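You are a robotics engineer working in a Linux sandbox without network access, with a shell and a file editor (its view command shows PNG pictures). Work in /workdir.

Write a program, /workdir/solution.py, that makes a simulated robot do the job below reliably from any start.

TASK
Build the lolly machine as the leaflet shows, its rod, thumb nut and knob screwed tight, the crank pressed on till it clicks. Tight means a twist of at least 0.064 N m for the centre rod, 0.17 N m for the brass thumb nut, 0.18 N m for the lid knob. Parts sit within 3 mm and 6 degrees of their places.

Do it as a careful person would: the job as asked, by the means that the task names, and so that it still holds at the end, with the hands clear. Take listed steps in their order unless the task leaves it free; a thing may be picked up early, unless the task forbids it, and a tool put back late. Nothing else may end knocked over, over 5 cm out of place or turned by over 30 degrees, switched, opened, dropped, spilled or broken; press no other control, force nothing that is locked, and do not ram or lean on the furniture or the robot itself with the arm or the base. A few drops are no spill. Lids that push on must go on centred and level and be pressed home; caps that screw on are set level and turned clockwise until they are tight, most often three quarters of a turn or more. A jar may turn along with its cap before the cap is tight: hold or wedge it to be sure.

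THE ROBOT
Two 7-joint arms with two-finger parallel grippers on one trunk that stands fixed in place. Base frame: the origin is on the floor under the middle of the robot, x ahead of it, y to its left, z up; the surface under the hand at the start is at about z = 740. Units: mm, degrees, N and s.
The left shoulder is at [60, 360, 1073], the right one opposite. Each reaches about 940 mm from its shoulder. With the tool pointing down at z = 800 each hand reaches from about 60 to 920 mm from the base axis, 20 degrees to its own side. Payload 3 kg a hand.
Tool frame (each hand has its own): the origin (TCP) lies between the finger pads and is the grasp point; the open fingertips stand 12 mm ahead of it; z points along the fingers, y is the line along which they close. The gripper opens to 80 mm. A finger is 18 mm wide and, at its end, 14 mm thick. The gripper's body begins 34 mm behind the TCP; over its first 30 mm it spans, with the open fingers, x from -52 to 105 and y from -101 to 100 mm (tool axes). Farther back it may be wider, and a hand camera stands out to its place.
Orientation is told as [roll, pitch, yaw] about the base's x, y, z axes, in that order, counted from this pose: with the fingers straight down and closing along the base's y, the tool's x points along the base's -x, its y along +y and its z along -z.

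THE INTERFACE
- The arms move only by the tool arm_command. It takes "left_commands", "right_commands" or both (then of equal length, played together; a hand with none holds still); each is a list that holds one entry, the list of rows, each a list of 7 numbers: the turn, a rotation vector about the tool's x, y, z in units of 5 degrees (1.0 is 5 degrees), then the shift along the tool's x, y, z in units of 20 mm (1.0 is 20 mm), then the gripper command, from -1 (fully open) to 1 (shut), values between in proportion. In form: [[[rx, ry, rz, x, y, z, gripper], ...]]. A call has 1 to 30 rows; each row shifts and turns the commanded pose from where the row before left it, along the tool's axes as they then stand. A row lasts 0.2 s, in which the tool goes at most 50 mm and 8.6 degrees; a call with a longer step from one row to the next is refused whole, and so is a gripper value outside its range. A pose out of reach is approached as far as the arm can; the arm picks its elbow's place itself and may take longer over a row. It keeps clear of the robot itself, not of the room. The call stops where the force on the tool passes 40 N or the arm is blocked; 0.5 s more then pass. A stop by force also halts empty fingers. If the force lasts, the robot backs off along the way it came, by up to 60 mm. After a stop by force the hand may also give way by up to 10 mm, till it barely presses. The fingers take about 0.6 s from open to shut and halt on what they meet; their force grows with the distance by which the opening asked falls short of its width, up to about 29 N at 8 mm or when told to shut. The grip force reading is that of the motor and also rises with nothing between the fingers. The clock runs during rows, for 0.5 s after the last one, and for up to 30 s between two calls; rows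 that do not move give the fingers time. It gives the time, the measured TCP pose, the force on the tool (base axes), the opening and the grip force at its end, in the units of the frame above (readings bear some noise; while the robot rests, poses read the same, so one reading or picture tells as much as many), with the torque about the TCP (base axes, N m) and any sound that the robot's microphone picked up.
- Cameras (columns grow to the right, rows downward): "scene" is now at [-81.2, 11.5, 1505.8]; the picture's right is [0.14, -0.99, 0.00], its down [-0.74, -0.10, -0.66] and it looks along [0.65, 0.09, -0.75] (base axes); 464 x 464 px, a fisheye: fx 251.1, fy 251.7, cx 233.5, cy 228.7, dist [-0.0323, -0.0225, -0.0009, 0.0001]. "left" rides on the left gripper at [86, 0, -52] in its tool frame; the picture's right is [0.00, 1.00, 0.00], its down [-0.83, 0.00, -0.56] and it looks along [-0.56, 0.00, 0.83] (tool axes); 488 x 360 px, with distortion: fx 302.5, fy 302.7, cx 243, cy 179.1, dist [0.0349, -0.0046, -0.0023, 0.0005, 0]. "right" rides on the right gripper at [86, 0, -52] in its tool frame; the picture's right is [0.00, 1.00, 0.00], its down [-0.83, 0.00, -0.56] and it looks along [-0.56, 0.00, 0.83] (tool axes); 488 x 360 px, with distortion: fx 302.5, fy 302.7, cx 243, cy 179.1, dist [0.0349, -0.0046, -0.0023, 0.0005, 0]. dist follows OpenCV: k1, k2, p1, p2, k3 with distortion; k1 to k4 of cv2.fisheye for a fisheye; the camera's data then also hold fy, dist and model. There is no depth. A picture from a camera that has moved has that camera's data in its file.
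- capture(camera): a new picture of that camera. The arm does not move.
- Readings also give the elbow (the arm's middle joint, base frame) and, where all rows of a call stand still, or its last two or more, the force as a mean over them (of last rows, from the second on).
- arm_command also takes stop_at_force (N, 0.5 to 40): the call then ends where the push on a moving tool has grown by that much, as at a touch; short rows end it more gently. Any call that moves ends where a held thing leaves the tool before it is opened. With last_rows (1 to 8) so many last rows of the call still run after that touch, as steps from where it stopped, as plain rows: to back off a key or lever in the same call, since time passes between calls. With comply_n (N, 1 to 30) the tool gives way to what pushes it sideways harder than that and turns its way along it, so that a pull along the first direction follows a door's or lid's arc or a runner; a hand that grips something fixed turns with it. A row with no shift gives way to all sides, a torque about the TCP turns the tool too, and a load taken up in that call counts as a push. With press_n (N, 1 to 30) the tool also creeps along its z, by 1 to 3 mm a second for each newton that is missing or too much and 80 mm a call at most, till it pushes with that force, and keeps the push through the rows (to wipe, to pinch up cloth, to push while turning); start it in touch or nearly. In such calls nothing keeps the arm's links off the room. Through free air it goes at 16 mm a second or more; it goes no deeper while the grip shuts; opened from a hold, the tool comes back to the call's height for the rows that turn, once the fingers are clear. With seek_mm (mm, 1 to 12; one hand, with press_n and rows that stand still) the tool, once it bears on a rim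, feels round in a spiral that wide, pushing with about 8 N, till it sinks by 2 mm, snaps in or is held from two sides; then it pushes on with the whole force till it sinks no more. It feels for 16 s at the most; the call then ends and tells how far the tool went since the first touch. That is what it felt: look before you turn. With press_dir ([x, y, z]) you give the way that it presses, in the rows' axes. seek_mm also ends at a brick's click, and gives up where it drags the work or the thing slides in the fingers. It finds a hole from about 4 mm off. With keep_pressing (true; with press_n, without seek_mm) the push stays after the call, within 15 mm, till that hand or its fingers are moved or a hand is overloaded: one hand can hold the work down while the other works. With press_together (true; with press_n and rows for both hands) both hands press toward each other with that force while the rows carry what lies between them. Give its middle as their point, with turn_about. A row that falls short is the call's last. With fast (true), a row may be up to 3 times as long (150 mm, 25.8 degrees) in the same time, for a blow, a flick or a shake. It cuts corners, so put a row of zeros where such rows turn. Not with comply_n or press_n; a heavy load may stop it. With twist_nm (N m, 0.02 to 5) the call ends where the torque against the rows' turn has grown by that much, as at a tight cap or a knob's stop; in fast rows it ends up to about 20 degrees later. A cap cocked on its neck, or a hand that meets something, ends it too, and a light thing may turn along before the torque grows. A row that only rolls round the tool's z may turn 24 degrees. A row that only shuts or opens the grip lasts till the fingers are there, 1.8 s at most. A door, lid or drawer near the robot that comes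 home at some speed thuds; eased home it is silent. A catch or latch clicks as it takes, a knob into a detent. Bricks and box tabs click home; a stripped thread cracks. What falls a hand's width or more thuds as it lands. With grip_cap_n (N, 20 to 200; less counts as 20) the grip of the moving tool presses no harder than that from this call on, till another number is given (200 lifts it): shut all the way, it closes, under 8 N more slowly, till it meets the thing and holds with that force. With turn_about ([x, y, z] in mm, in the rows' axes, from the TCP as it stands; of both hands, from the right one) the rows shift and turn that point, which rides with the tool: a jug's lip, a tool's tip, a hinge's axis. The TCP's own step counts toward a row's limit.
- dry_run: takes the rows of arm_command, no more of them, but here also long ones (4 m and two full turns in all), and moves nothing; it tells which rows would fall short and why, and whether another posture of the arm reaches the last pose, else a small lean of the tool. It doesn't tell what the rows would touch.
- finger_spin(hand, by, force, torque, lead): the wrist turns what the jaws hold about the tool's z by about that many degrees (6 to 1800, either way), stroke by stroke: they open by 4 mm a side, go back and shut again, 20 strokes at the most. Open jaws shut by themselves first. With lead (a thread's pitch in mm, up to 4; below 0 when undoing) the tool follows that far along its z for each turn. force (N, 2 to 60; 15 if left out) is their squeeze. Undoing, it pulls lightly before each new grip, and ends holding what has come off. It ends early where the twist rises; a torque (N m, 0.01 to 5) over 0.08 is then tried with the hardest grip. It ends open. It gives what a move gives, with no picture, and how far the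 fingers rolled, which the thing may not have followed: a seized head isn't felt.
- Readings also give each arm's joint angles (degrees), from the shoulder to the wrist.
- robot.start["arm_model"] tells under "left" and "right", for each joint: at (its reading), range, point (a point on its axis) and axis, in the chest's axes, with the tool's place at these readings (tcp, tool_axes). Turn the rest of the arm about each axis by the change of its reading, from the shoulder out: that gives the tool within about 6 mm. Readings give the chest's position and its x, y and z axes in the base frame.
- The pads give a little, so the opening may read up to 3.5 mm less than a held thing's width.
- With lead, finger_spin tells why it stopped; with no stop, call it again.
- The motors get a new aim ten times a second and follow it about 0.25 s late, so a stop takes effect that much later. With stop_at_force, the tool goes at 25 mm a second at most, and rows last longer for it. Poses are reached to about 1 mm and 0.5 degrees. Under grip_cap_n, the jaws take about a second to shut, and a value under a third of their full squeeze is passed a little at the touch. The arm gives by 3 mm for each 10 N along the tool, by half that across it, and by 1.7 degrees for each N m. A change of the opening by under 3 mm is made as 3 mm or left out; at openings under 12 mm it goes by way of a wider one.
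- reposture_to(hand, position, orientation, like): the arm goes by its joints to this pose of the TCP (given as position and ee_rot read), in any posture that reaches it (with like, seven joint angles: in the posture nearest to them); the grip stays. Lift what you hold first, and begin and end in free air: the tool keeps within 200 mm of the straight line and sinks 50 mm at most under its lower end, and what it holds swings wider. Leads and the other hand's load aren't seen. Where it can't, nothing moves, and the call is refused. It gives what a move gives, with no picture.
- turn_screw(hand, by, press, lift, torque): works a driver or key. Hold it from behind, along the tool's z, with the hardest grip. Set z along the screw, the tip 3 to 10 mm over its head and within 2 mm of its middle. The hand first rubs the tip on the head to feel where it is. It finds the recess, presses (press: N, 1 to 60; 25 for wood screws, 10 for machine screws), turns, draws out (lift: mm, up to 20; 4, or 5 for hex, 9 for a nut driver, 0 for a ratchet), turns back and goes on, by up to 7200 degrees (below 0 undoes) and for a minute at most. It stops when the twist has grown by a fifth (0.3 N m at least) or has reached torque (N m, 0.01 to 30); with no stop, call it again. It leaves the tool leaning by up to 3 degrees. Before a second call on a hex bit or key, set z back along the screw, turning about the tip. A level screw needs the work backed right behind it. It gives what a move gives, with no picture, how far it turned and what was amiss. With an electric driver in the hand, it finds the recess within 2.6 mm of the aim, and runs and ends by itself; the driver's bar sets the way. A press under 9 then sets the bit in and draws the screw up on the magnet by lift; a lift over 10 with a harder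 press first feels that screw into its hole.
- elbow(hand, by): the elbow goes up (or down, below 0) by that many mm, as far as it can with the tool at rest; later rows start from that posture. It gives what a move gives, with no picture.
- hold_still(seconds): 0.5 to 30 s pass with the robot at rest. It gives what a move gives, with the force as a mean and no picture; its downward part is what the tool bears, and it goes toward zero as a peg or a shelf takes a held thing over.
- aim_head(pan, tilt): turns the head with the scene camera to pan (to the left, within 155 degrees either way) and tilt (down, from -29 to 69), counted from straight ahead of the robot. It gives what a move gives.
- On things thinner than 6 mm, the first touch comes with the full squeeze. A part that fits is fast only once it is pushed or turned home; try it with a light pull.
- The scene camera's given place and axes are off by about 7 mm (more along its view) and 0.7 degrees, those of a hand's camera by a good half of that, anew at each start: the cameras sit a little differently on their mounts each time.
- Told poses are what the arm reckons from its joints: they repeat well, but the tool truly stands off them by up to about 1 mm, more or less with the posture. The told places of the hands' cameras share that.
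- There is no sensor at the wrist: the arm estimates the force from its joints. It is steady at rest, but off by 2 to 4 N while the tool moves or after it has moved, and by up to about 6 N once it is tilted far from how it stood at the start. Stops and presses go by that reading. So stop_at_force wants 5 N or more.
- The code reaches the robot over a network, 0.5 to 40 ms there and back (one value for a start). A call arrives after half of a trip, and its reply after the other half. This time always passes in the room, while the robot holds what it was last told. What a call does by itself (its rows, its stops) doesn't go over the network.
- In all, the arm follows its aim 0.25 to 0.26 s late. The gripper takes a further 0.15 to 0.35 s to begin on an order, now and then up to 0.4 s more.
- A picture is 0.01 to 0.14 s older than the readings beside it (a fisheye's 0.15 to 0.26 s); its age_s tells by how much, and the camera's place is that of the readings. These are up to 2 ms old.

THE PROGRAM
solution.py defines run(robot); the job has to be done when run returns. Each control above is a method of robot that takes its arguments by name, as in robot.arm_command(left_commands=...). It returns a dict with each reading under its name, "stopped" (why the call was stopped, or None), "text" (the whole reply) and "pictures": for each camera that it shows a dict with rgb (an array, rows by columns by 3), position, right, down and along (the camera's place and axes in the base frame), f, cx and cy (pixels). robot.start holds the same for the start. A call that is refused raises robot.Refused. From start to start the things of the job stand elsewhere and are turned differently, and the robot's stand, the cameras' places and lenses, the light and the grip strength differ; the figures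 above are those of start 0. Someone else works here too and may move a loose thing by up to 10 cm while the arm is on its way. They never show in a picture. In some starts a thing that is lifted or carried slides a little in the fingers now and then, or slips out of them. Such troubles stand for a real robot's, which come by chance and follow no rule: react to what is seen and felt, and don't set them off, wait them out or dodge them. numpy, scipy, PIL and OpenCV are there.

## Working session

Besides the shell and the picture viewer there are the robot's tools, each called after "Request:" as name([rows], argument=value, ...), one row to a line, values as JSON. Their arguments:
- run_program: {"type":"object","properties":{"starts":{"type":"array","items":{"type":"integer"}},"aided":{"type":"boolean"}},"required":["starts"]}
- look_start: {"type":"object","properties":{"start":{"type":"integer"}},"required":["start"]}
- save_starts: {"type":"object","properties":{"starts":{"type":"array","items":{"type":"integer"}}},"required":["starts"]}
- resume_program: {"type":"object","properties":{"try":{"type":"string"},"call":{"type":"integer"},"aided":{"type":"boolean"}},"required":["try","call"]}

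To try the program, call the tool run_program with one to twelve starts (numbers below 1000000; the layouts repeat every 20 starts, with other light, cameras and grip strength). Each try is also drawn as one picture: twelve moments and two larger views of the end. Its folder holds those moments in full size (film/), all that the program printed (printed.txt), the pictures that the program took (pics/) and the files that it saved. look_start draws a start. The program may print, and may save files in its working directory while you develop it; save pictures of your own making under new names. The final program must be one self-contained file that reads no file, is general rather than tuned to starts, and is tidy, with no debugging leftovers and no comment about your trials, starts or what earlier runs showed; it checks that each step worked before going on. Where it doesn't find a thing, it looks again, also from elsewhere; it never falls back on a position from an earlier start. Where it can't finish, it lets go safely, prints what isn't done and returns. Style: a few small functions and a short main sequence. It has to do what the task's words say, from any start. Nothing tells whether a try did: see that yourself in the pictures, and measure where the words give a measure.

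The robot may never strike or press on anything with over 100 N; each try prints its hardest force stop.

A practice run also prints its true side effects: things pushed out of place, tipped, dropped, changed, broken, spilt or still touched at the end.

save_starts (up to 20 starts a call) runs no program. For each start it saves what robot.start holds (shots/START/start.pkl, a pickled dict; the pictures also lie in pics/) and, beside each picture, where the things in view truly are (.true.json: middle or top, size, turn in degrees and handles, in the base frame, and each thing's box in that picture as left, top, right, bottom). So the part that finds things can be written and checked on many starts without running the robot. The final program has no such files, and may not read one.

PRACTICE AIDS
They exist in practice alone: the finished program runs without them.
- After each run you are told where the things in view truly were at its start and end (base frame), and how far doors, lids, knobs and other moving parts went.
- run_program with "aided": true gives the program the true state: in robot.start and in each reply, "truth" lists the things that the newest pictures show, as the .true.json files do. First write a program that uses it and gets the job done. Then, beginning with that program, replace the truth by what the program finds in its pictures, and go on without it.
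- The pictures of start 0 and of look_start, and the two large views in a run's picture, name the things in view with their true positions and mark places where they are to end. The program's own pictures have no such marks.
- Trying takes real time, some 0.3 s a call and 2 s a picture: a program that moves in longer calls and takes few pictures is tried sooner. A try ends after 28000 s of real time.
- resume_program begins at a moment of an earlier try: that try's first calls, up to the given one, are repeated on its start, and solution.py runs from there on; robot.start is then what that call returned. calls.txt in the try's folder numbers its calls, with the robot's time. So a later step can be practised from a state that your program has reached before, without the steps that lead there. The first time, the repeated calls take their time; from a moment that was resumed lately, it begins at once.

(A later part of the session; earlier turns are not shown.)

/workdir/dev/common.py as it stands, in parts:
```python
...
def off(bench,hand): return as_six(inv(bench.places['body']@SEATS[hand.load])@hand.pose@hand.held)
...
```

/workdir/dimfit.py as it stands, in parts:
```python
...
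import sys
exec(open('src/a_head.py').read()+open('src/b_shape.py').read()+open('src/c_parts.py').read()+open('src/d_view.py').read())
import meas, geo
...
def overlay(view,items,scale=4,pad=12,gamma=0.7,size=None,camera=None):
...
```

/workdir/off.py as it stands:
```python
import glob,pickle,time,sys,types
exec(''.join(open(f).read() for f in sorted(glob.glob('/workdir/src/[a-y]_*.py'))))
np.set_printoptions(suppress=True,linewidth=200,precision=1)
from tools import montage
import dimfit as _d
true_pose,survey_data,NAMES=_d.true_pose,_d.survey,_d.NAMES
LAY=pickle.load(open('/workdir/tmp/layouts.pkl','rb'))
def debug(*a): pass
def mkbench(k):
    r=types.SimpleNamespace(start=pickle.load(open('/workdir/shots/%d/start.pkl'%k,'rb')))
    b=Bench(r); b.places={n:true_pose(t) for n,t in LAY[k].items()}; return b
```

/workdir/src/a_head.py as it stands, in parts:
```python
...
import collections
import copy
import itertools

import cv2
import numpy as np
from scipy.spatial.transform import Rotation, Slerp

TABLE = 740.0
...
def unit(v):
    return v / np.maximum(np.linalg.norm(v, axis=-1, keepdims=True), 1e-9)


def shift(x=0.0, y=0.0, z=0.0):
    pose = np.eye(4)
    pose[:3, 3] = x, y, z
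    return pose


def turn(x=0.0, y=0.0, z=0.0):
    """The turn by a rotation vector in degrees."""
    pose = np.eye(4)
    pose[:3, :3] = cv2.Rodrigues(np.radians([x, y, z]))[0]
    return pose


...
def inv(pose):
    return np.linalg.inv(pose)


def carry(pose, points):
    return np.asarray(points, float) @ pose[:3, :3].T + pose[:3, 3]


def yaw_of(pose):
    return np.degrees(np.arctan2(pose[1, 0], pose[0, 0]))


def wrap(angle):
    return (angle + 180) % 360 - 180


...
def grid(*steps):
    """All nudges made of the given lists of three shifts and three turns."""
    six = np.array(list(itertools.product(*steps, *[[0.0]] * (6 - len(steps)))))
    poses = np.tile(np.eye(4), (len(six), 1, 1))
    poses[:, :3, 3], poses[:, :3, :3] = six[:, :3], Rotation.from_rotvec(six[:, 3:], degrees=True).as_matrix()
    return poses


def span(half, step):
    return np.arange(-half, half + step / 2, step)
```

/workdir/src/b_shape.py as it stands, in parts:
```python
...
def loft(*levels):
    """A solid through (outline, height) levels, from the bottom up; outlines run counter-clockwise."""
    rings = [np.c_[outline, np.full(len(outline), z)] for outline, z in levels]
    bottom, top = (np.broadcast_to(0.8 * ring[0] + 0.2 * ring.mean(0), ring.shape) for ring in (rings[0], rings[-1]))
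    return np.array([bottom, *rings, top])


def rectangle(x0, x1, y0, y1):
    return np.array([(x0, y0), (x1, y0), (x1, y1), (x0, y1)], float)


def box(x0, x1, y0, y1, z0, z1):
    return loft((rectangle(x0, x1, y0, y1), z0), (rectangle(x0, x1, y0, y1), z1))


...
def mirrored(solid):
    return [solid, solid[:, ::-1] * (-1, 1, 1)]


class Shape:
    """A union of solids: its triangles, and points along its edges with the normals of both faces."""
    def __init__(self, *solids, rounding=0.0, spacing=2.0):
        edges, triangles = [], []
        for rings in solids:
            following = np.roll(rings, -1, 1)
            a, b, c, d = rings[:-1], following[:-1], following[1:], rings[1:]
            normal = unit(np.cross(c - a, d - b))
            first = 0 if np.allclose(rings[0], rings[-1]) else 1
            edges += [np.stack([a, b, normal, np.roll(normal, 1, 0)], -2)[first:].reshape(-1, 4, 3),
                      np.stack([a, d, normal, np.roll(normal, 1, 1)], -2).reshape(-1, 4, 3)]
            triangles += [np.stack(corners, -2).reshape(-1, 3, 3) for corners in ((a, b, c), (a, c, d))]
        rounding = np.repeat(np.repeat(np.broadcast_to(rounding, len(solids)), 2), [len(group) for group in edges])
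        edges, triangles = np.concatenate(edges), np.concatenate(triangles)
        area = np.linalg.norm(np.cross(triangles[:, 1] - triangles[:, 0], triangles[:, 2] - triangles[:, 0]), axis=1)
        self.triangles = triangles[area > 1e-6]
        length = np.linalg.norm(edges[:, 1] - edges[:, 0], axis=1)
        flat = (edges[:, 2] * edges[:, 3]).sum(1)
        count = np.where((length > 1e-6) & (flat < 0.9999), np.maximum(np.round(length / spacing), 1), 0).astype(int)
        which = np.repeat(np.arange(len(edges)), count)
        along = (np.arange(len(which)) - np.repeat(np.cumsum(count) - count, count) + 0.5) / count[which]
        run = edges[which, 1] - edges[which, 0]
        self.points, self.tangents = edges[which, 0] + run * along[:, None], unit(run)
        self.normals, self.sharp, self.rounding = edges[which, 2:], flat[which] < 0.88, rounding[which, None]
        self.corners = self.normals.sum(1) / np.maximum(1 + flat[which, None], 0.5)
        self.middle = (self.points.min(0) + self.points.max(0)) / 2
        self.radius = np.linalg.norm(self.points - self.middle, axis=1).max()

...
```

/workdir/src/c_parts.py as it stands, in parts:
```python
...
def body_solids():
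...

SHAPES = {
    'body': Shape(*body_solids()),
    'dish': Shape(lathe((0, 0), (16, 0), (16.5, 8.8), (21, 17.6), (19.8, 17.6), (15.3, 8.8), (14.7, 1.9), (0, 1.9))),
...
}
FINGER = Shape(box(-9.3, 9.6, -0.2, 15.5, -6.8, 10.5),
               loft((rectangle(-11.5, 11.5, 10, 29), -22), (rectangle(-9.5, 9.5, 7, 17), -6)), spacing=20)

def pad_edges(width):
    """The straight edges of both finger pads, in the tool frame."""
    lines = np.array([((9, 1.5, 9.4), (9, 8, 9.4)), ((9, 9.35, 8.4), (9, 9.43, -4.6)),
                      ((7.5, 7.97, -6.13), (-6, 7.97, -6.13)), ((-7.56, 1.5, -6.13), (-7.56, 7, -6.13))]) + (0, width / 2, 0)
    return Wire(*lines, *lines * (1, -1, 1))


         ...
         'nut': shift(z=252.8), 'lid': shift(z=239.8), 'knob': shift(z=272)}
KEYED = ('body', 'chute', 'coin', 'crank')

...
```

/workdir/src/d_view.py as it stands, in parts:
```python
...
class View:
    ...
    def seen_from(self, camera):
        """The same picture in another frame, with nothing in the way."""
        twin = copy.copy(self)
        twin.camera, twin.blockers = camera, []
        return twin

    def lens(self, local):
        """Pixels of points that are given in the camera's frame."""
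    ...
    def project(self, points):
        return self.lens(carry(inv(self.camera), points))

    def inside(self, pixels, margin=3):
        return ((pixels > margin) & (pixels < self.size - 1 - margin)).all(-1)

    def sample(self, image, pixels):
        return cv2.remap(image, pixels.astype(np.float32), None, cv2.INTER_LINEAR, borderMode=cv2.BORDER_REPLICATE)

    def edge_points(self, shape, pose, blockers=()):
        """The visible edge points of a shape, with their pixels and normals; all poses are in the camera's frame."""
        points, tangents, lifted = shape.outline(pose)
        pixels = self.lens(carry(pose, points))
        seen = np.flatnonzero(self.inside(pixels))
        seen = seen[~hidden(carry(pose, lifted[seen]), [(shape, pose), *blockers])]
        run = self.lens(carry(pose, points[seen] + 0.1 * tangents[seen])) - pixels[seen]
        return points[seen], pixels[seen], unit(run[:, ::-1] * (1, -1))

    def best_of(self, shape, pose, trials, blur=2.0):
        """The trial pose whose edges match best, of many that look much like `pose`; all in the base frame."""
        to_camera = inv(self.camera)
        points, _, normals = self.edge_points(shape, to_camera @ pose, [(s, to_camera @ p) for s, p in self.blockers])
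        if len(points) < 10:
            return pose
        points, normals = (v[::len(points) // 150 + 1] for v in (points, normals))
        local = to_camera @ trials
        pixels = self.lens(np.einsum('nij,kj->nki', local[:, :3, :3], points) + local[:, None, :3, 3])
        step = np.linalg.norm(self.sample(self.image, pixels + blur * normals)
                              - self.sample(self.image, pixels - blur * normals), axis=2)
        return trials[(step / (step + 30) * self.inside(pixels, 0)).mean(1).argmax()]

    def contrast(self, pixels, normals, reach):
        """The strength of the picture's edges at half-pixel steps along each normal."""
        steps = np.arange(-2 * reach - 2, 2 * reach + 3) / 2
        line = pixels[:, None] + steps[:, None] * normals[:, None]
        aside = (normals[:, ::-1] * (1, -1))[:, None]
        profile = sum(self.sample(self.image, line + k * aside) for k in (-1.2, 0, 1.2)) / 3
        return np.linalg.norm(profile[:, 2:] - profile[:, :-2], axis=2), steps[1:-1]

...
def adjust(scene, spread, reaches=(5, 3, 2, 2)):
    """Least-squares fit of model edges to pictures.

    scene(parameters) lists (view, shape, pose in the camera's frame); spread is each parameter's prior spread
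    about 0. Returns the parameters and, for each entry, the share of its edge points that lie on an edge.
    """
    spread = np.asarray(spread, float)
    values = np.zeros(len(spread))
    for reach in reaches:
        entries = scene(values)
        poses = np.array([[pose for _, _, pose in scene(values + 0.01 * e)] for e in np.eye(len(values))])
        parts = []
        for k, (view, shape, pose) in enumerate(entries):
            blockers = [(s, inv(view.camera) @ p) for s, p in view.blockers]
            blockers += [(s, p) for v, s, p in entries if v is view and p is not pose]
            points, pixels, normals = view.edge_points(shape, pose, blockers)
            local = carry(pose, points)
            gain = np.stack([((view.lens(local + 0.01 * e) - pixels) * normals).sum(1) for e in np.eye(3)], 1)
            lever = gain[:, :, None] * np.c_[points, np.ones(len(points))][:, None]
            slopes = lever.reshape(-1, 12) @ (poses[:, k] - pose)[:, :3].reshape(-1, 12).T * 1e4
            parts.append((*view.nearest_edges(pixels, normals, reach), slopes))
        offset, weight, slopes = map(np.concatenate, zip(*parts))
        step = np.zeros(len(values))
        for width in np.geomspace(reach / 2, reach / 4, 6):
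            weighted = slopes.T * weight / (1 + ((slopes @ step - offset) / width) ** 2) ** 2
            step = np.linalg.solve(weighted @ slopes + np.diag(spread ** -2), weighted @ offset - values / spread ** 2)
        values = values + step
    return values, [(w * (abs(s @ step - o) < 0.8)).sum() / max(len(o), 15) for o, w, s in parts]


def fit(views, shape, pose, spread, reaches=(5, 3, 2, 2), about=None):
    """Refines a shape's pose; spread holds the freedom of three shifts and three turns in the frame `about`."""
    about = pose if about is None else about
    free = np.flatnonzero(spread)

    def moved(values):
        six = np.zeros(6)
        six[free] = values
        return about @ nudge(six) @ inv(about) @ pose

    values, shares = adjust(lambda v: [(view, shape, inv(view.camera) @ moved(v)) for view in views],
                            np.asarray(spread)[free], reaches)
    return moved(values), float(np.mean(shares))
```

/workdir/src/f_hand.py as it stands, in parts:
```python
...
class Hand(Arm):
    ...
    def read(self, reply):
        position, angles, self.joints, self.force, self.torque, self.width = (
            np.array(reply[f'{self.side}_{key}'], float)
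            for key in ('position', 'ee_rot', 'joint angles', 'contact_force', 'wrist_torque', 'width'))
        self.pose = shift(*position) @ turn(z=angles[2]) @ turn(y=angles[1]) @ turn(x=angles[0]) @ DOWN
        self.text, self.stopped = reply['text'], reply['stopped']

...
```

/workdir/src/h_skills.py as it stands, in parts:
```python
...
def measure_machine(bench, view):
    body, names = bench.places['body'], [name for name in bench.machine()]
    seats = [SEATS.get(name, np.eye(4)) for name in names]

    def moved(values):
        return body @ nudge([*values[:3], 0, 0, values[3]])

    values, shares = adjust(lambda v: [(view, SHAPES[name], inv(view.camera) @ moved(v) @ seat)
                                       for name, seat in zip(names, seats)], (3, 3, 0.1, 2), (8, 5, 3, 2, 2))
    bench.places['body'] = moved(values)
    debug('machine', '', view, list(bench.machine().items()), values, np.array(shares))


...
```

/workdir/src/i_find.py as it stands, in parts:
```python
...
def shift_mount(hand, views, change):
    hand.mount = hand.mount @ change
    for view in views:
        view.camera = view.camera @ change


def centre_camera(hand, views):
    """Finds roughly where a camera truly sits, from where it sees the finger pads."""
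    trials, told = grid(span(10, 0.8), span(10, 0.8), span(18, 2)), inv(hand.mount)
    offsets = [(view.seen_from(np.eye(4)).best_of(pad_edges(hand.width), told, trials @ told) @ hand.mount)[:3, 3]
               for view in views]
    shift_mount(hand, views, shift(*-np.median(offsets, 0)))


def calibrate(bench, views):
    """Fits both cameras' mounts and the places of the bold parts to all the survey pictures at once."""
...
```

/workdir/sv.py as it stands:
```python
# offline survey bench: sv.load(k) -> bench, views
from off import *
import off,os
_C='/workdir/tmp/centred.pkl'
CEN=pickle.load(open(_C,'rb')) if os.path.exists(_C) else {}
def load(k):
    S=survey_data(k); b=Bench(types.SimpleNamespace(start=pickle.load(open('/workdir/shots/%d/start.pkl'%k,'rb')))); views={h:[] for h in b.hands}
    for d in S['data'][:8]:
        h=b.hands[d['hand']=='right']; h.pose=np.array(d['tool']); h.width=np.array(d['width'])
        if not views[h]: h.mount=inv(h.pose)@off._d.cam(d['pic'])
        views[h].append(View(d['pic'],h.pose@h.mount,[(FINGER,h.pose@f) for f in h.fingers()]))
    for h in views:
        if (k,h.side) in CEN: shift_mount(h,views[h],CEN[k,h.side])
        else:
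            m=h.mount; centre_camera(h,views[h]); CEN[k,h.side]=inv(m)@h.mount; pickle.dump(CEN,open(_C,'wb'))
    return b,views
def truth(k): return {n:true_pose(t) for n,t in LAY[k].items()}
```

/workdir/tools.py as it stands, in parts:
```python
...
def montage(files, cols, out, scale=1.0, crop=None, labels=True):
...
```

```bash
cd /workdir && python3 - <<'EOF'
import re
p='src/c_parts.py'; s=open(p).read()
s=s.replace('''SHAPES = {
    'body': Shape(*body_solids()),''','''def holder_solids():
    slot = [box(-29.8, 29.8, 5, 12.8, 7, 28), *mirrored(box(25.9, 29.8, -4.5, 5, 7, 28))]
    return [box(-120, 70, -24.8, 24.8, 0, 7.3), box(70, 120, -30, 30, 0, 35),
            *(solid + (x, 0, 0) for x in (-80, 10) for solid in slot)]


SHAPES = {
    'leaflet': Shape(loft((rectangle(-210, 210, -96, 96), 0), (rectangle(-210, 210, 50, 60), 265)), spacing=8),
    'holder': Shape(*holder_solids(), spacing=4),
    'body': Shape(*body_solids()),''')
s=s.replace('''FINGER = Shape(box(-9.3, 9.6, -0.2, 15.5, -6.8, 10.5),
               loft((rectangle(-11.5, 11.5, 10, 29), -22), (rectangle(-9.5, 9.5, 7, 17), -6)), spacing=20)''','''BARE, RED, BLUE, YELLOW, BLACK, WOOD, GREY, UNSEEN = range(8)
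COLOURS = dict.fromkeys(SHAPES, GREY) | {'holder': WOOD, 'body': RED, 'bowl': RED, 'lid': RED, 'guard': BLUE, 'coin': YELLOW,
                                         'rotor': YELLOW, 'nut': YELLOW, 'seat': BLACK, 'knob': BLACK}
FINGER = Shape(box(-9.3, 9.6, -0.2, 15.5, -6.8, 10.5),
               loft(*[(rectangle(-11.5, 11.5, 10, 29), z) for z in (-37, -22)], (rectangle(-9.5, 9.5, 7, 17), -6)), spacing=20)''')
s=s.replace("KEYED = ('body', 'chute', 'coin', 'crank')","KEYED = ('leaflet', 'holder', 'body', 'chute', 'coin', 'crank')")
open(p,'w').write(s)
p='src/d_view.py'; s=open(p).read()
s=s.replace('''    def edge_points(self, shape''','''    @functools.cached_property
    def colours(self):
        """Each pixel's colour class, judged against the table's own colour."""
        red, green, blue = np.moveaxis(np.log(cv2.GaussianBlur(self.image, (0, 0), 1.0) + 8), -1, 0)
        tones = np.stack([red - green, blue - green, (red + green + blue) / 3])
        tan = (abs(tones[0] - 0.14) < 0.17) & (abs(tones[1] + 0.22) < 0.1)
        red, blue, light = tones - np.median(tones[:, tan | ~tan.any()], 1)[:, None, None]
        return np.select([red > 0.5, blue > 0.45, blue < -0.4, light < -0.75, red - blue > 0.22, blue - red > 0.13],
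                         [RED, BLUE, YELLOW, BLACK, WOOD, GREY]).astype(np.uint8)

    def colours_without(self, things):
        """The colour classes with the border, the blockers and the given (shape, pose) things blanked out."""
        colours = np.pad(self.colours[1:-1, 1:-1], 1, constant_values=UNSEEN)
        for shape, pose in [*self.blockers, *things]:
            hull = cv2.convexHull(self.project(carry(pose, shape.hull)).astype(np.int32))
            cv2.fillConvexPoly(colours, hull, UNSEEN)
            cv2.polylines(colours, [hull], True, UNSEEN, 12 if shape is FINGER else 5)
        return colours

    def edge_points(self, shape''')
open(p,'w').write(s)
p='src/a_head.py'; s=open(p).read()
s=s.replace("import copy\n","import copy\nimport functools\n").replace("from scipy.spatial.transform","from scipy.spatial import ConvexHull\nfrom scipy.spatial.transform")
open(p,'w').write(s)
p='src/b_shape.py'; s=open(p).read()
s=s.replace("        self.middle = (self.points.min(0)","        vertices = self.triangles.reshape(-1, 3)\n        self.hull = vertices[ConvexHull(vertices).vertices]\n        self.middle = (self.points.min(0)")
open(p,'w').write(s)
EOF
cat > src/j_locate.py <<'EOF'
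def resting(name, lean):
    """The pose of a thing that lies on the floor of its frame, turned by `lean`, with its middle over the origin."""
    shape = SHAPES[name]
    return shift(*-carry(lean, shape.middle)[:2], -carry(lean, shape.hull)[:, 2].min()) @ lean


def upright(name):
    return resting(name, turn(x={'chute': 16, 'crank': 14}.get(name, 0)))


def colour_match(maps, name, poses):
    """For each pose, how much more of the thing's colour shows on it than just around it."""
    shape = SHAPES[name]
    points = np.random.default_rng(0).permutation(shape.points)[:40]
    points = np.r_[points, points + unit(points - shape.middle) * min(0.6 * shape.radius, 30)]
    points = np.einsum('nij,kj->nki', poses[:, :3, :3], points) + poses[:, None, :3, 3]
    own, bare = np.zeros((2, len(poses), 2))
    for view, colours in maps:
        column, row = np.moveaxis(np.clip(view.project(points) + 0.5, 0, view.size - 1).astype(int), -1, 0)
        seen = colours[row, column].reshape(-1, 2, 40)
        own += (seen == COLOURS[name]).sum(2)
        bare += 0.7 * (seen == BARE).sum(2) + 0.3 * ((seen != UNSEEN) & (seen != COLOURS[name])).sum(2)
    return own[:, 0] / (own + bare + 10)[:, 0] - 0.6 * (own[:, 1] + 5) / (own + bare + 5)[:, 1]


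def likely_poses(maps, name, leans, count):
    """The poses on the table, all unlike each other, where a thing's colour and outline fit best."""
    shape = SHAPES[name]
    step = min(shape.radius / 4, 20)
    cells = np.stack(np.meshgrid(np.arange(150, 1100, step), span(700, step), TABLE + shape.middle[2]), -1)[:, :, 0]
    shows, denied = np.zeros((2, *cells.shape[:2]))
    for view, colours in maps:
        seen = cv2.remap(colours, view.project(cells).astype(np.float32), None, cv2.INTER_NEAREST, borderValue=UNSEEN)
        shows += cv2.dilate((seen == COLOURS[name]).astype(np.uint8), np.ones((7, 7)))
        denied += cv2.erode((seen == BARE).astype(np.uint8), np.ones((7, 7)))
    spots = np.tile(shift(z=TABLE), ((shows > denied).sum(), 1, 1, 1))
    spots[:, 0, :2, 3] = cells[shows > denied][:, :2]
    stances = [turn(z=yaw) @ lean for lean in leans
               for yaw in (range(0, 360, 20) if name in KEYED or abs(lean[2, 2]) < 0.99 else [0])]
    poses = (spots @ stances).reshape(-1, 4, 4)
    STAT.append(len(poses))
    scores, found = colour_match(maps, name, poses), []
    while len(found) < count and len(poses):
        pose = best = poses[scores.argmax()]
        for size in 0.5, 0.25, 0.12:
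            about = shift(*carry(pose, shape.middle))
            trials = about @ grid(*[span(step * size, step * size)] * 2, [0], [0], [0], span(20 * size, 20 * size)) @ inv(about) @ pose
            match = colour_match(maps, name, trials)
            pose = trials[match.argmax()]
        found.append((match.max(), pose))
        unlike = np.linalg.norm((poses - best) @ np.c_[shape.middle + shape.radius * np.eye(3), np.ones(3)].T, axis=1).max(1) > 0.6 * shape.radius
        poses, scores = poses[unlike], scores[unlike]
    return found
STAT=[]

EOF
cat > tmp/x.py <<'EOF'
from sv import *
np.set_printoptions(precision=2)
for k in (3,9):
    b,views=load(k); T=truth(k); vs=sum(views.values(),[]); known=[]
    for n in 'leaflet body holder globe bowl lid seat plate rotor guard chute dish crank knob nut'.split():
        t=time.time(); maps=[(v,v.colours_without(known)) for v in vs]
        f=likely_poses(maps,n,[upright(n)],4)
        print(k,n.ljust(7),off.STAT[-1],'%.1fs'%(time.time()-t),' | '.join('%.2f %4.0f %4.0f'%(s,np.linalg.norm((p-T[n])[:3,3]),wrap(yaw_of(p)-yaw_of(T[n]))*(n in KEYED)) for s,p in f))
        known.append((SHAPES[n],T[n]))
        if n=='holder': known+=[(SHAPES[m],T[m]) for m in('rod','coin')]
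EOF
python3 - < tmp/x.py
```

```text
3 leaflet 25740 1.6s 0.48  137   80 | 0.52  136  -63 | 0.55   18   -3 | 0.57   20  180
3 body    15174 0.7s 0.58    2    2 | 0.59   16  -23 | 0.53    7 -148 | 0.53   11   54
3 holder  13554 0.7s 0.51    3  178 | 0.53    5   -2 | 0.36  773  -80 | 0.40  671  -69
3 globe   1179 0.1s 0.67    6   -0 | 0.37   40   -0 | 0.35  423   -0 | 0.32  367   -0
3 bowl    1218 0.1s 0.81    2    0 | 0.73  552   -0 | 0.62   10   -0 | 0.57  560    0
3 lid     982 0.1s 0.63    1    0 | 0.47   18    0 | 0.46   17   -0 | 0.48   19   -0
3 seat    2259 0.1s 0.77    1    0 | 0.56  536    0 | 0.52  350    0 | 0.47  354    0
3 plate   1568 0.1s 0.64    2    0 | 0.49  535    0 | 0.45  556    0 | 0.50   16    0
3 rotor   278 0.0s 0.61   12   -0 | 0.58   13   -0 | 0.55  294   -0 | 0.50   12   -0
3 guard   193 0.0s 0.67    2    0 | 0.61   14    0 | 0.55   18    0 | 0.58   13    0
3 chute   22716 1.2s 0.71  392 -112 | 0.69  390 -152 | 0.69  369   66 | 0.68  371   31
3 dish    1594 0.1s 0.83    3    0 | 0.51  747    0 | 0.39  840    0 | 0.39  891    0
3 crank   21456 1.1s 0.72   11  -20 | 0.67    8   57 | 0.68   22  168 | 0.71    8   10
3 knob    4956 0.2s 0.70    2    0 | 0.52  346    0 | 0.46  373    0 | 0.45  468    0
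3 nut     181 0.1s 0.60    3   -0 | 0.58    5   -0 | 0.58    3   -0 | 0.50    8   -0
9 leaflet 21726 1.2s 0.43  169  -16 | 0.44   16  179 | 0.54   13   -1 | 0.40   29   39
9 body    13896 0.7s 0.63    4    0 | 0.58    5  133 | 0.57   24  175 | 0.56   10   15
9 holder  13878 0.7s 0.53    6   -0 | 0.49   68  180 | 0.50   10  179 | 0.38  115   87
9 globe   1189 0.1s 0.63    6   -0 | 0.48   18   -0 | 0.35  391   -0 | 0.34  385   -0
9 bowl    1112 0.1s 0.77    3   -0 | 0.72  272   -0 | 0.51   17   -0 | 0.43  656   -0
9 lid     870 0.1s 0.67    7   -0 | 0.50   19   -0 | 0.59   18   -0 | 0.53   14    0
9 seat    2057 0.1s 0.77    3   -0 | 0.44  639   -0 | 0.42  614   -0 | 0.51  415   -0
9 plate   2225 0.1s 0.59    1    0 | 0.48  622    0 | 0.53   16    0 | 0.52   19    0
9 rotor   279 0.0s 0.64    8    0 | 0.61    6    0 | 0.53  449    0 | 0.54   18    0
9 guard   178 0.0s 0.65    2   -0 | 0.57   17   -0 | 0.62   18   -0 | 0.48   13   -0
9 chute   31428 1.8s 0.70  242 -152 | 0.65  232  166 | 0.65  258  -72 | 0.67  250 -121
9 dish    2300 0.1s 0.82    3    0 | 0.52 1118    0 | 0.45 1011    0 | 0.51 1017    0
9 crank   38034 2.0s 0.69    9  -19 | 0.69   19  156 | 0.58  784 -119 | 0.63   11  -40
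9 knob    5089 0.3s 0.67    3   -0 | 0.51  591    0 | 0.50  577    0 | 0.48  534    0
9 nut     179 0.1s 0.57    5    0 | 0.53   10   -0 | 0.50    5    0 | 0.48    9    0
```

```bash
cd /workdir && python3 - <<'EOF'
p='src/d_view.py'; s=open(p).read()
a=s.index("    def best_of("); b=s.index("    def contrast(")
s=s[:a]+'''    def edge_match(self, shape, pose, trials, blur=2.0):
        """How well the edges match at each trial pose, of many that look much like `pose`; all in the base frame."""
        to_camera = inv(self.camera)
        points, _, normals = self.edge_points(shape, to_camera @ pose, [(s, to_camera @ p) for s, p in self.blockers], 200)
        if not len(points):
            return np.zeros((len(trials), 0))
        local = to_camera @ trials
        pixels = self.lens((points @ local[:, :3, :3].transpose(0, 2, 1) + local[:, None, :3, 3]).astype(np.float32))
        step = np.linalg.norm(self.sample(self.image, pixels + blur * normals)
                              - self.sample(self.image, pixels - blur * normals), axis=2)
        return step / (step + 30) * self.inside(pixels, 0)

'''+s[b:]
s=s.replace('''    def edge_points(self, shape, pose, blockers=()):''','''    def edge_points(self, shape, pose, blockers=(), most=1000):''')
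s=s.replace('''        seen = np.flatnonzero(self.inside(pixels))
''','''        seen = np.flatnonzero(self.inside(pixels))
        seen = seen[::len(seen) // most + 1]
''')
s=s.replace('''    return values, [(w * (abs(s @ step - o) < 0.8)).sum() / max(len(o), 15) for o, w, s in parts]''','''    return values, [w * (abs(s @ step - o) < 0.8) for o, w, s in parts]


def share(hits):
    """The share of edge points that lie on edges, over several pictures."""
    hits = np.concatenate(hits, -1)
    return hits.sum(-1) / (hits.shape[-1] + 10)''')
s=s.replace("for each entry, the share of its edge points that lie on an edge.","for each entry, how well each of its edge points lies on an edge.")
s=s.replace("values, shares = adjust(","values, hits = adjust(").replace("                            np.asarray(spread)[free], reaches)","                          np.asarray(spread)[free], reaches)").replace("float(np.mean(shares))","share(hits)")
open(p,'w').write(s)
p='src/i_find.py'; s=open(p).read()
s=s.replace('''    offsets = [(view.seen_from(np.eye(4)).best_of(pad_edges(hand.width), told, trials @ told) @ hand.mount)[:3, 3]
               for view in views]
    shift_mount(hand, views, shift(*-np.median(offsets, 0)))''','''    match = share([view.seen_from(np.eye(4)).edge_match(pad_edges(hand.width), told, trials @ told) for view in views])
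    shift_mount(hand, views, inv(trials[match.argmax()]))''')
open(p,'w').write(s)
p='src/h_skills.py'; s=open(p).read()
s=s.replace("values, shares = adjust(","values, hits = adjust(").replace("np.array(shares))","np.array([share([h]) for h in hits]))")
open(p,'w').write(s)
EOF
cat > src/j_locate.py <<'EOF'
def resting(name, lean):
    """The pose of a thing that lies on the floor of its frame, turned by `lean`, with its middle over the origin."""
    shape = SHAPES[name]
    return shift(*-carry(lean, shape.middle)[:2], -carry(lean, shape.hull)[:, 2].min()) @ lean


def upright(name):
    return resting(name, turn(x={'chute': 16, 'crank': 14}.get(name, 0)))


def has_heading(name, pose):
    return name in KEYED or abs(pose[2, 2]) < 0.99


def colour_match(maps, name, poses):
    """For each pose, how much more of the thing's colour shows on it than just around it."""
    shape, random = SHAPES[name], np.random.default_rng(0)
    rays = unit(random.normal(size=(40, 3)))
    around = shape.hull[(rays @ shape.hull.T).argmax(1)] + rays * min(0.4 * shape.radius, 30)
    points = np.r_[random.permutation(shape.points)[:40], around]
    points = (points @ poses[:, :3, :3].transpose(0, 2, 1) + poses[:, None, :3, 3])
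    own, other = np.zeros((2, len(poses), 2))
    for view, colours in maps:
        column, row = np.moveaxis(np.clip(view.project(points) + 0.5, 0, view.size - 1).astype(int), -1, 0)
        seen = colours[row, column].reshape(-1, 2, 40)
        own += (seen == COLOURS[name]).sum(2)
        other += 0.7 * (seen == BARE).sum(2) + 0.3 * ((seen != UNSEEN) & (seen != COLOURS[name])).sum(2)
    return own[:, 0] / (own + other + 5)[:, 0] - 0.6 * (own[:, 1] + 3) / (own + other + 3)[:, 1]


def likely_poses(maps, name, leans):
    """Rough poses on the table, all unlike each other, where a thing's colour and size fit best."""
    shape = SHAPES[name]
    step = min(shape.radius / 4, 20)
    cells = np.stack(np.meshgrid(np.arange(150, 1100, step), span(700, step), TABLE + shape.middle[2]), -1)[:, :, 0]
    votes = np.zeros(cells.shape[:2])
    for view, colours in maps:
        seen = cv2.remap(colours, view.project(cells).astype(np.float32), None, cv2.INTER_NEAREST, borderValue=UNSEEN)
        votes += cv2.dilate(1.0 * (seen == COLOURS[name]), np.ones((7, 7))) - cv2.erode(1.0 * (seen == BARE), np.ones((7, 7)))
    spots = np.tile(shift(z=TABLE), ((votes > 0).sum(), 1, 1, 1))
    spots[:, 0, :2, 3] = cells[votes > 0][:, :2]
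    stances = [turn(z=yaw) @ lean for lean in leans for yaw in range(0, 360, 20 if has_heading(name, lean) else 360)]
    poses = (spots @ stances).reshape(-1, 4, 4)
    match, found = colour_match(maps, name, poses), []
    poses = poses[np.argsort(-match)[:(match > 0.2).sum()]]
    probes = np.c_[shape.middle + shape.radius * np.eye(3), np.ones(3)].T
    while len(poses) and len(found) < 6 * len(stances) ** 0.5:
        found.append(poses[0])
        poses = poses[np.linalg.norm((poses - poses[0]) @ probes, axis=1).max(1) > 0.3 * shape.radius]
    return found


def snap_to_edges(views, name, pose, reach, angle):
    """The best (match, pose) among poses on the table around a rough one."""
    about = shift(*carry(pose, SHAPES[name].middle))
    yaws = span(angle, angle / 2) if has_heading(name, pose) else [0]
    trials = about @ grid(*[span(reach, reach / 3)] * 2, [0], [0], [0], yaws) @ inv(about) @ pose
    blurs = [max(1.5, reach / 4 * view.focal[0] / np.linalg.norm((view.camera - about)[:3, 3])) for view in views]
    match = share([view.edge_match(SHAPES[name], pose, trials, blur) for view, blur in zip(views, blurs)])
    return match.max(), trials[match.argmax()]


def locate(views, name, leans, known):
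    """Each (score, pose) that a thing may have on the table, the best first."""
    shape, maps = SHAPES[name], [(view, view.colours_without(known)) for view in views]
    reach = min(shape.radius / 4, 20)
    rough = [snap_to_edges(views, name, pose, reach, 10) for pose in likely_poses(maps, name, leans)]
    rough.sort(key=lambda entry: -entry[0] - 0.5 * colour_match(maps, name, entry[1][None])[0])
    found = []
    for e, pose in rough[:NKEEP]:
        about = shift(*carry(pose, shape.middle))
        pose = snap_to_edges(views, name, pose, reach / 3, 4)[1]
        pose, edges = fit(views, shape, pose, (3, 3, 0.1, 0, 0, 4 * has_heading(name, pose)), (4, 3, 2), about)
        colour = colour_match(maps, name, pose[None])[0]
        found.append((edges + 0.5 * colour, pose, edges, colour, e))
    return sorted(found, key=lambda entry: -entry[0])
NKEEP=30

EOF
cat > tmp/d1.py <<'EOF'
from sv import *
from multiprocessing import Pool
np.set_printoptions(precision=2); cv2.setNumThreads(1)
def job(k):
    b,views=load(k); T=truth(k); vs=sum(views.values(),[]); known=[]; out={}
    for n in 'leaflet body holder globe bowl lid seat plate rotor guard dish chute crank knob nut'.split():
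        t=time.time(); f=locate(vs,n,[upright(n)],known)
        if n not in T: T[n]=f[0][1]
        E=[(s,np.linalg.norm((p-T[n])[:3,3]),wrap(yaw_of(p)-yaw_of(T[n]))*(n in KEYED),*r) for s,p,*r in f]
        good=[e for e in E if e[1]<7 and abs(e[2])<12]; bad=[e for e in E if e not in good]
        out[n]=(time.time()-t,good[0] if good else None,bad[0] if bad else None)
        known.append((SHAPES[n],T[n]))
        if n=='holder': known+=[(SHAPES[m],T[m]) for m in('rod','coin')]
    return out
ks=KS
for k in ks: load(k)
R=dict(zip(ks,Pool(2).map(job,ks)))
for n in R[ks[0]]:
    g=np.array([R[k][n][1] for k in ks if R[k][n][1]]); m=[(round(float((R[k][n][1] or [0])[0]-(R[k][n][2] or [0])[0]),2),k) for k in ks]
    print(n.ljust(7),'%.1fs'%np.mean([R[k][n][0] for k in ks]),'min',abs(g).min(0),'max',abs(g).max(0),'margin',sorted(m)[:4],np.array(R[min(m)[1]][n][2] or 0))
EOF
export OMP_NUM_THREADS=1 OPENBLAS_NUM_THREADS=1; rm tmp/centred.pkl; time (echo "KS=list(range(20))"; cat tmp/d1.py) | python3 -
```

```text
leaflet 2.4s min [0.72 0.   0.   0.45 0.37 0.55] max [1.07 5.36 0.89 0.83 0.59 0.7 ] margin [(-0.77, 7), (-0.72, 3), (-0.68, 16), (-0.62, 6)] [  0.77   1.56 179.46   0.53   0.49   0.55]
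body    3.2s min [0.73 0.66 0.01 0.36 0.68 0.5 ] max [1.04 5.05 1.23 0.66 0.79 0.67] margin [(0.05, 2), (0.12, 18), (0.15, 7), (0.16, 1)] [0.69 7.17 0.64 0.35 0.7  0.49]
holder  1.8s min [0.79 0.8  0.05 0.47 0.61 0.51] max [0.99 4.12 0.82 0.63 0.73 0.57] margin [(-0.81, 10), (-0.72, 11), (-0.71, 17), (-0.7, 5)] [  0.81 245.41 108.24   0.65   0.32   0.38]
globe   0.3s min [0.56 0.63 0.   0.28 0.48 0.31] max [0.92 5.97 0.   0.66 0.62 0.41] margin [(0.01, 7), (0.14, 3), (0.14, 4), (0.15, 14)] [  0.55 440.01   0.     0.36   0.38   0.45]
bowl    0.3s min [0.7  0.31 0.   0.33 0.66 0.48] max [1.16 3.94 0.   0.78 0.78 0.67] margin [(0.08, 6), (0.17, 2), (0.23, 18), (0.24, 9)] [  0.62 404.19   0.     0.26   0.72   0.45]
lid     0.3s min [0.69 0.64 0.   0.32 0.62 0.36] max [1.24 6.15 0.   0.85 0.83 0.72] margin [(-0.06, 18), (0.23, 1), (0.24, 12), (0.37, 14)] [0.82 7.24 0.   0.43 0.77 0.62]
seat    0.3s min [0.71 0.35 0.   0.33 0.68 0.54] max [1.   6.26 0.   0.6  0.84 0.64] margin [(-0.68, 18), (-0.64, 10), (0.31, 6), (0.31, 14)] [ 0.68  7.54 -0.    0.33  0.69  0.54]
plate   0.3s min [0.9  0.54 0.   0.49 0.74 0.47] max [1.25 4.78 0.   0.81 0.9  0.76] margin [(-1.22, 18), (0.31, 2), (0.34, 8), (0.35, 19)] [1.22 7.29 0.   0.79 0.85 0.64]
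rotor   0.3s min [0.86 0.25 0.   0.44 0.75 0.54] max [1.29 4.19 0.   0.84 0.9  0.74] margin [(0.21, 6), (0.23, 14), (0.24, 18), (0.25, 8)] [ 0.65 11.05  0.    0.25  0.79  0.5 ]
guard   0.2s min [0.85 0.39 0.   0.44 0.78 0.48] max [1.28 5.82 0.   0.84 0.88 0.68] margin [(0.27, 8), (0.5, 4), (0.6, 0), (0.6, 13)] [ 0.59 16.43 -0.    0.23  0.72  0.4 ]
dish    0.3s min [0.76 0.32 0.   0.39 0.59 0.47] max [1.07 5.27 0.   0.67 0.86 0.61] margin [(0.35, 18), (0.4, 1), (0.43, 6), (0.46, 9)] [   0.46 1179.49    0.      0.23    0.45    0.3 ]
chute   2.3s min [0.64 0.56 0.17 0.37 0.45 0.5 ] max [0.84 4.87 4.44 0.59 0.55 0.54] margin [(-0.61, 10), (-0.58, 15), (-0.56, 9), (-0.55, 5)] [  0.61 951.56 146.69   0.53   0.17   0.39]
crank   3.1s min [0.58 0.7  0.07 0.38 0.18 0.42] max [ 0.8   6.37 11.98  0.51  0.67  0.62] margin [(-0.09, 2), (-0.08, 17), (-0.07, 16), (-0.03, 1)] [  0.79  23.38 179.9    0.48   0.62   0.5 ]
knob    0.5s min [0.69 0.34 0.   0.39 0.5  0.55] max [1.01 5.73 0.   0.73 0.68 0.69] margin [(-0.69, 18), (0.22, 2), (0.23, 8), (0.33, 12)] [0.69 7.04 0.   0.42 0.54 0.6 ]
nut     0.2s min [0.74 0.21 0.   0.41 0.52 0.51] max [1.21 3.9  0.   0.83 0.78 0.77] margin [(-0.03, 18), (0.14, 8), (0.22, 15), (0.23, 19)] [0.82 7.54 0.   0.48 0.69 0.59]
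real	3m16.272s
user	5m13.463s
sys	0m24.479s
```

```bash
cd /workdir && python3 - <<'EOF'
p='src/d_view.py'; s=open(p).read()
s=s.replace('''        """The colour classes with the border, the blockers and the given (shape, pose) things blanked out."""
        colours = np.pad(self.colours[1:-1, 1:-1], 1, constant_values=UNSEEN)
''','''        """The colour classes on the table top, with the blockers and the given (shape, pose) things blanked out."""
        top = cv2.morphologyEx((self.colours == BARE).astype(np.uint8), cv2.MORPH_OPEN, np.ones((25, 25)))
        if top.any():
            cv2.fillConvexPoly(top, cv2.convexHull(cv2.findNonZero(top)), 1)
        colours = np.pad(np.where(top, self.colours, UNSEEN)[1:-1, 1:-1], 1, constant_values=UNSEEN)
''')
open(p,'w').write(s)
p='src/j_locate.py'; s=open(p).read()
s=s.replace('''    stances = [turn(z=yaw) @ lean for lean in leans for yaw in range(0, 360, 20 if has_heading(name, lean) else 360)]
''','''    yaws = span(40, 20) - 90 if name == 'leaflet' else range(0, 360, 20)
    stances = [turn(z=yaw) @ lean for lean in leans for yaw in (yaws if has_heading(name, lean) else [0])]
''')
open(p,'w').write(s)
p='tmp/d1.py'; s=open(p).read()
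s=s.replace("'leaflet body holder globe bowl lid seat plate rotor guard dish chute crank knob nut'","'leaflet body rotor guard seat lid bowl plate knob holder globe dish chute crank nut'")
s=s.replace("        t=time.time(); f=","        if n=='holder': calibrate(b,views)\n        t=time.time(); f=").replace("        known.append((SH","        b.places[n]=f[0][1]\n        known.append((SH").replace("e[1]<7","e[1]<9")
open(p,'w').write(s)
EOF
export OMP_NUM_THREADS=1 OPENBLAS_NUM_THREADS=1; time (echo "KS=list(range(20))"; cat tmp/d1.py) | python3 -
```

```text
leaflet 0.9s min [0.66 0.   0.   0.45 0.37 0.51] max [1.06 6.58 0.73 0.83 0.65 0.76] margin [(-0.75, 1), (-0.67, 3), (-0.54, 9), (-0.53, 19)] [  0.75 112.64   0.     0.52   0.46   0.54]
body    3.0s min [0.73 0.82 0.01 0.36 0.68 0.5 ] max [1.04 5.05 1.23 0.66 0.8  0.67] margin [(0.06, 2), (0.12, 18), (0.15, 7), (0.16, 1)] [   0.69    3.07 -179.75    0.35    0.67    0.48]
rotor   0.3s min [0.86 0.25 0.   0.44 0.75 0.54] max [1.29 4.19 0.   0.84 0.9  0.74] margin [(0.21, 6), (0.24, 18), (0.25, 8), (0.29, 10)] [ 0.65 11.05  0.    0.25  0.79  0.5 ]
guard   0.3s min [0.85 0.39 0.   0.44 0.78 0.48] max [1.28 5.82 0.   0.84 0.88 0.68] margin [(0.27, 8), (0.5, 4), (0.6, 13), (0.85, 12)] [ 0.59 16.43 -0.    0.23  0.72  0.4 ]
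seat    0.4s min [0.64 0.36 0.   0.32 0.65 0.54] max [1.   7.54 0.   0.6  0.84 0.62] margin [(0.29, 10), (0.36, 18), (0.37, 8), (0.37, 14)] [  0.35 669.86  -0.     0.28   0.14   0.38]
lid     0.3s min [0.69 0.63 0.   0.32 0.6  0.39] max [1.24 7.24 0.   0.85 0.83 0.72] margin [(-0.01, 1), (0.11, 10), (0.15, 12), (0.16, 3)] [  0.7  490.44   0.     0.31   0.77   0.59]
bowl    0.4s min [0.71 0.31 0.   0.33 0.66 0.44] max [1.16 3.94 0.   0.78 0.78 0.67] margin [(0.44, 7), (0.68, 16), (0.71, 6), (0.79, 2)] [ 0.46 11.43  0.    0.28  0.36  0.44]
plate   0.4s min [0.9  0.55 0.   0.49 0.74 0.47] max [1.23 7.29 0.   0.81 0.9  0.76] margin [(0.34, 8), (0.35, 19), (0.41, 4), (0.41, 10)] [  0.55 181.21  -0.     0.31   0.48   0.45]
knob    0.4s min [0.69 0.34 0.   0.4  0.5  0.55] max [1.01 7.04 0.   0.73 0.68 0.69] margin [(0.2, 2), (0.28, 14), (0.31, 8), (0.34, 10)] [  0.49 825.54   0.     0.33   0.32   0.35]
holder  1.8s min [0.75 0.05 0.   0.37 0.6  0.51] max [1.03 3.01 2.22 0.69 0.76 0.62] margin [(0.04, 2), (0.08, 17), (0.1, 4), (0.11, 8)] [   0.7     4.45 -179.63    0.32    0.77    0.49]
globe   0.4s min [0.57 0.3  0.   0.31 0.48 0.31] max [0.91 3.71 0.   0.63 0.59 0.42] margin [(0.17, 2), (0.2, 10), (0.3, 18), (0.36, 13)] [ 0.43 11.79  0.    0.17  0.52  0.3 ]
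dish    0.3s min [0.87 0.18 0.   0.47 0.65 0.48] max [1.07 2.91 0.   0.66 0.86 0.61] margin [(0.35, 2), (0.46, 9), (0.47, 1), (0.48, 6)] [  0.51 369.99   0.     0.31   0.4    0.45]
chute   1.5s min [0.77 0.44 0.1  0.57 0.28 0.41] max [1.01 1.65 1.   0.74 0.63 0.62] margin [(-0.59, 10), (-0.59, 17), (-0.58, 12), (-0.57, 19)] [  0.59 948.65 146.97   0.49   0.21   0.4 ]
crank   1.8s min [0.59 0.61 0.3  0.36 0.16 0.43] max [ 0.84  5.15 11.76  0.55  0.65  0.59] margin [(-0.12, 16), (-0.11, 18), (-0.08, 17), (-0.04, 2)] [  0.78  20.91 178.77   0.52   0.53   0.52]
nut     0.3s min [1.03 0.16 0.   0.73 0.52 0.59] max [1.25 1.15 0.   0.86 0.79 0.74] margin [(0.41, 19), (1.03, 7), (1.11, 6), (1.12, 10)] [ 0.66  9.06 -0.    0.43  0.45  0.52]
real	2m25.632s
user	4m16.960s
sys	0m5.793s
```

```bash
cd /workdir && cat > tmp/x.py <<'EOF'
from sv import *
print([(k,LAY[k]['chute']['tilt'],LAY[k]['crank']['tilt']) for k in range(20)])
PAL=np.array([(200,200,200),(0,0,255),(255,0,0),(0,255,255),(0,0,0),(0,128,255),(0,160,0),(255,255,255)],np.uint8)
ims=[]
for k,n in (10,'chute'),(17,'chute'),(12,'chute'),(16,'crank'),(18,'crank'),(17,'crank'),(2,'crank'):
    b,views=load(k); T=truth(k); b.places=dict(T); calibrate(b,views); vs=[v for v in sum(views.values(),[]) if v.inside(v.project(T[n][:3,3]),25)]
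    print(k,n,T[n][:3,3],upright(n)[2,3])
    for v in (vs*3)[:3]:
        ims.append(off._d.overlay(v,[(SHAPES[n],T[n])],size=200)); w=copy.copy(v); w.rgb=PAL[v.colours_without([])][...,::-1]
        ims.append(off._d.overlay(w,[(SHAPES[n],T[n])],size=200))
montage(ims,6,'tmp/m.png')
EOF
python3 - < tmp/x.py
```

```text
[(0, 16, 104), (1, 16, 104), (2, 16, 104), (3, 16, 104), (4, 16, 104), (5, 16, 104), (6, 16, 104), (7, 16, 104), (8, 16, 104), (9, 16, 104), (10, 16, 104), (11, 16, 104), (12, 16, 104), (13, 16, 104), (14, 16, 104), (15, 16, 104), (16, 16, 104), (17, 16, 104), (18, 16, 104), (19, 16, 104)]
10 chute [650.39 327.74 740.72] 0.633965918379098
17 chute [581.03 371.45 740.72] 0.633965918379098
12 chute [446.12  67.65 740.72] 0.633965918379098
16 crank [410.59 427.43 750.66] 10.076730761945074
18 crank [584.12 244.26 750.66] 10.076730761945074
17 crank [401.66 512.83 750.66] 10.076730761945074
2 crank [591.6  339.6  750.66] 10.076730761945074
```

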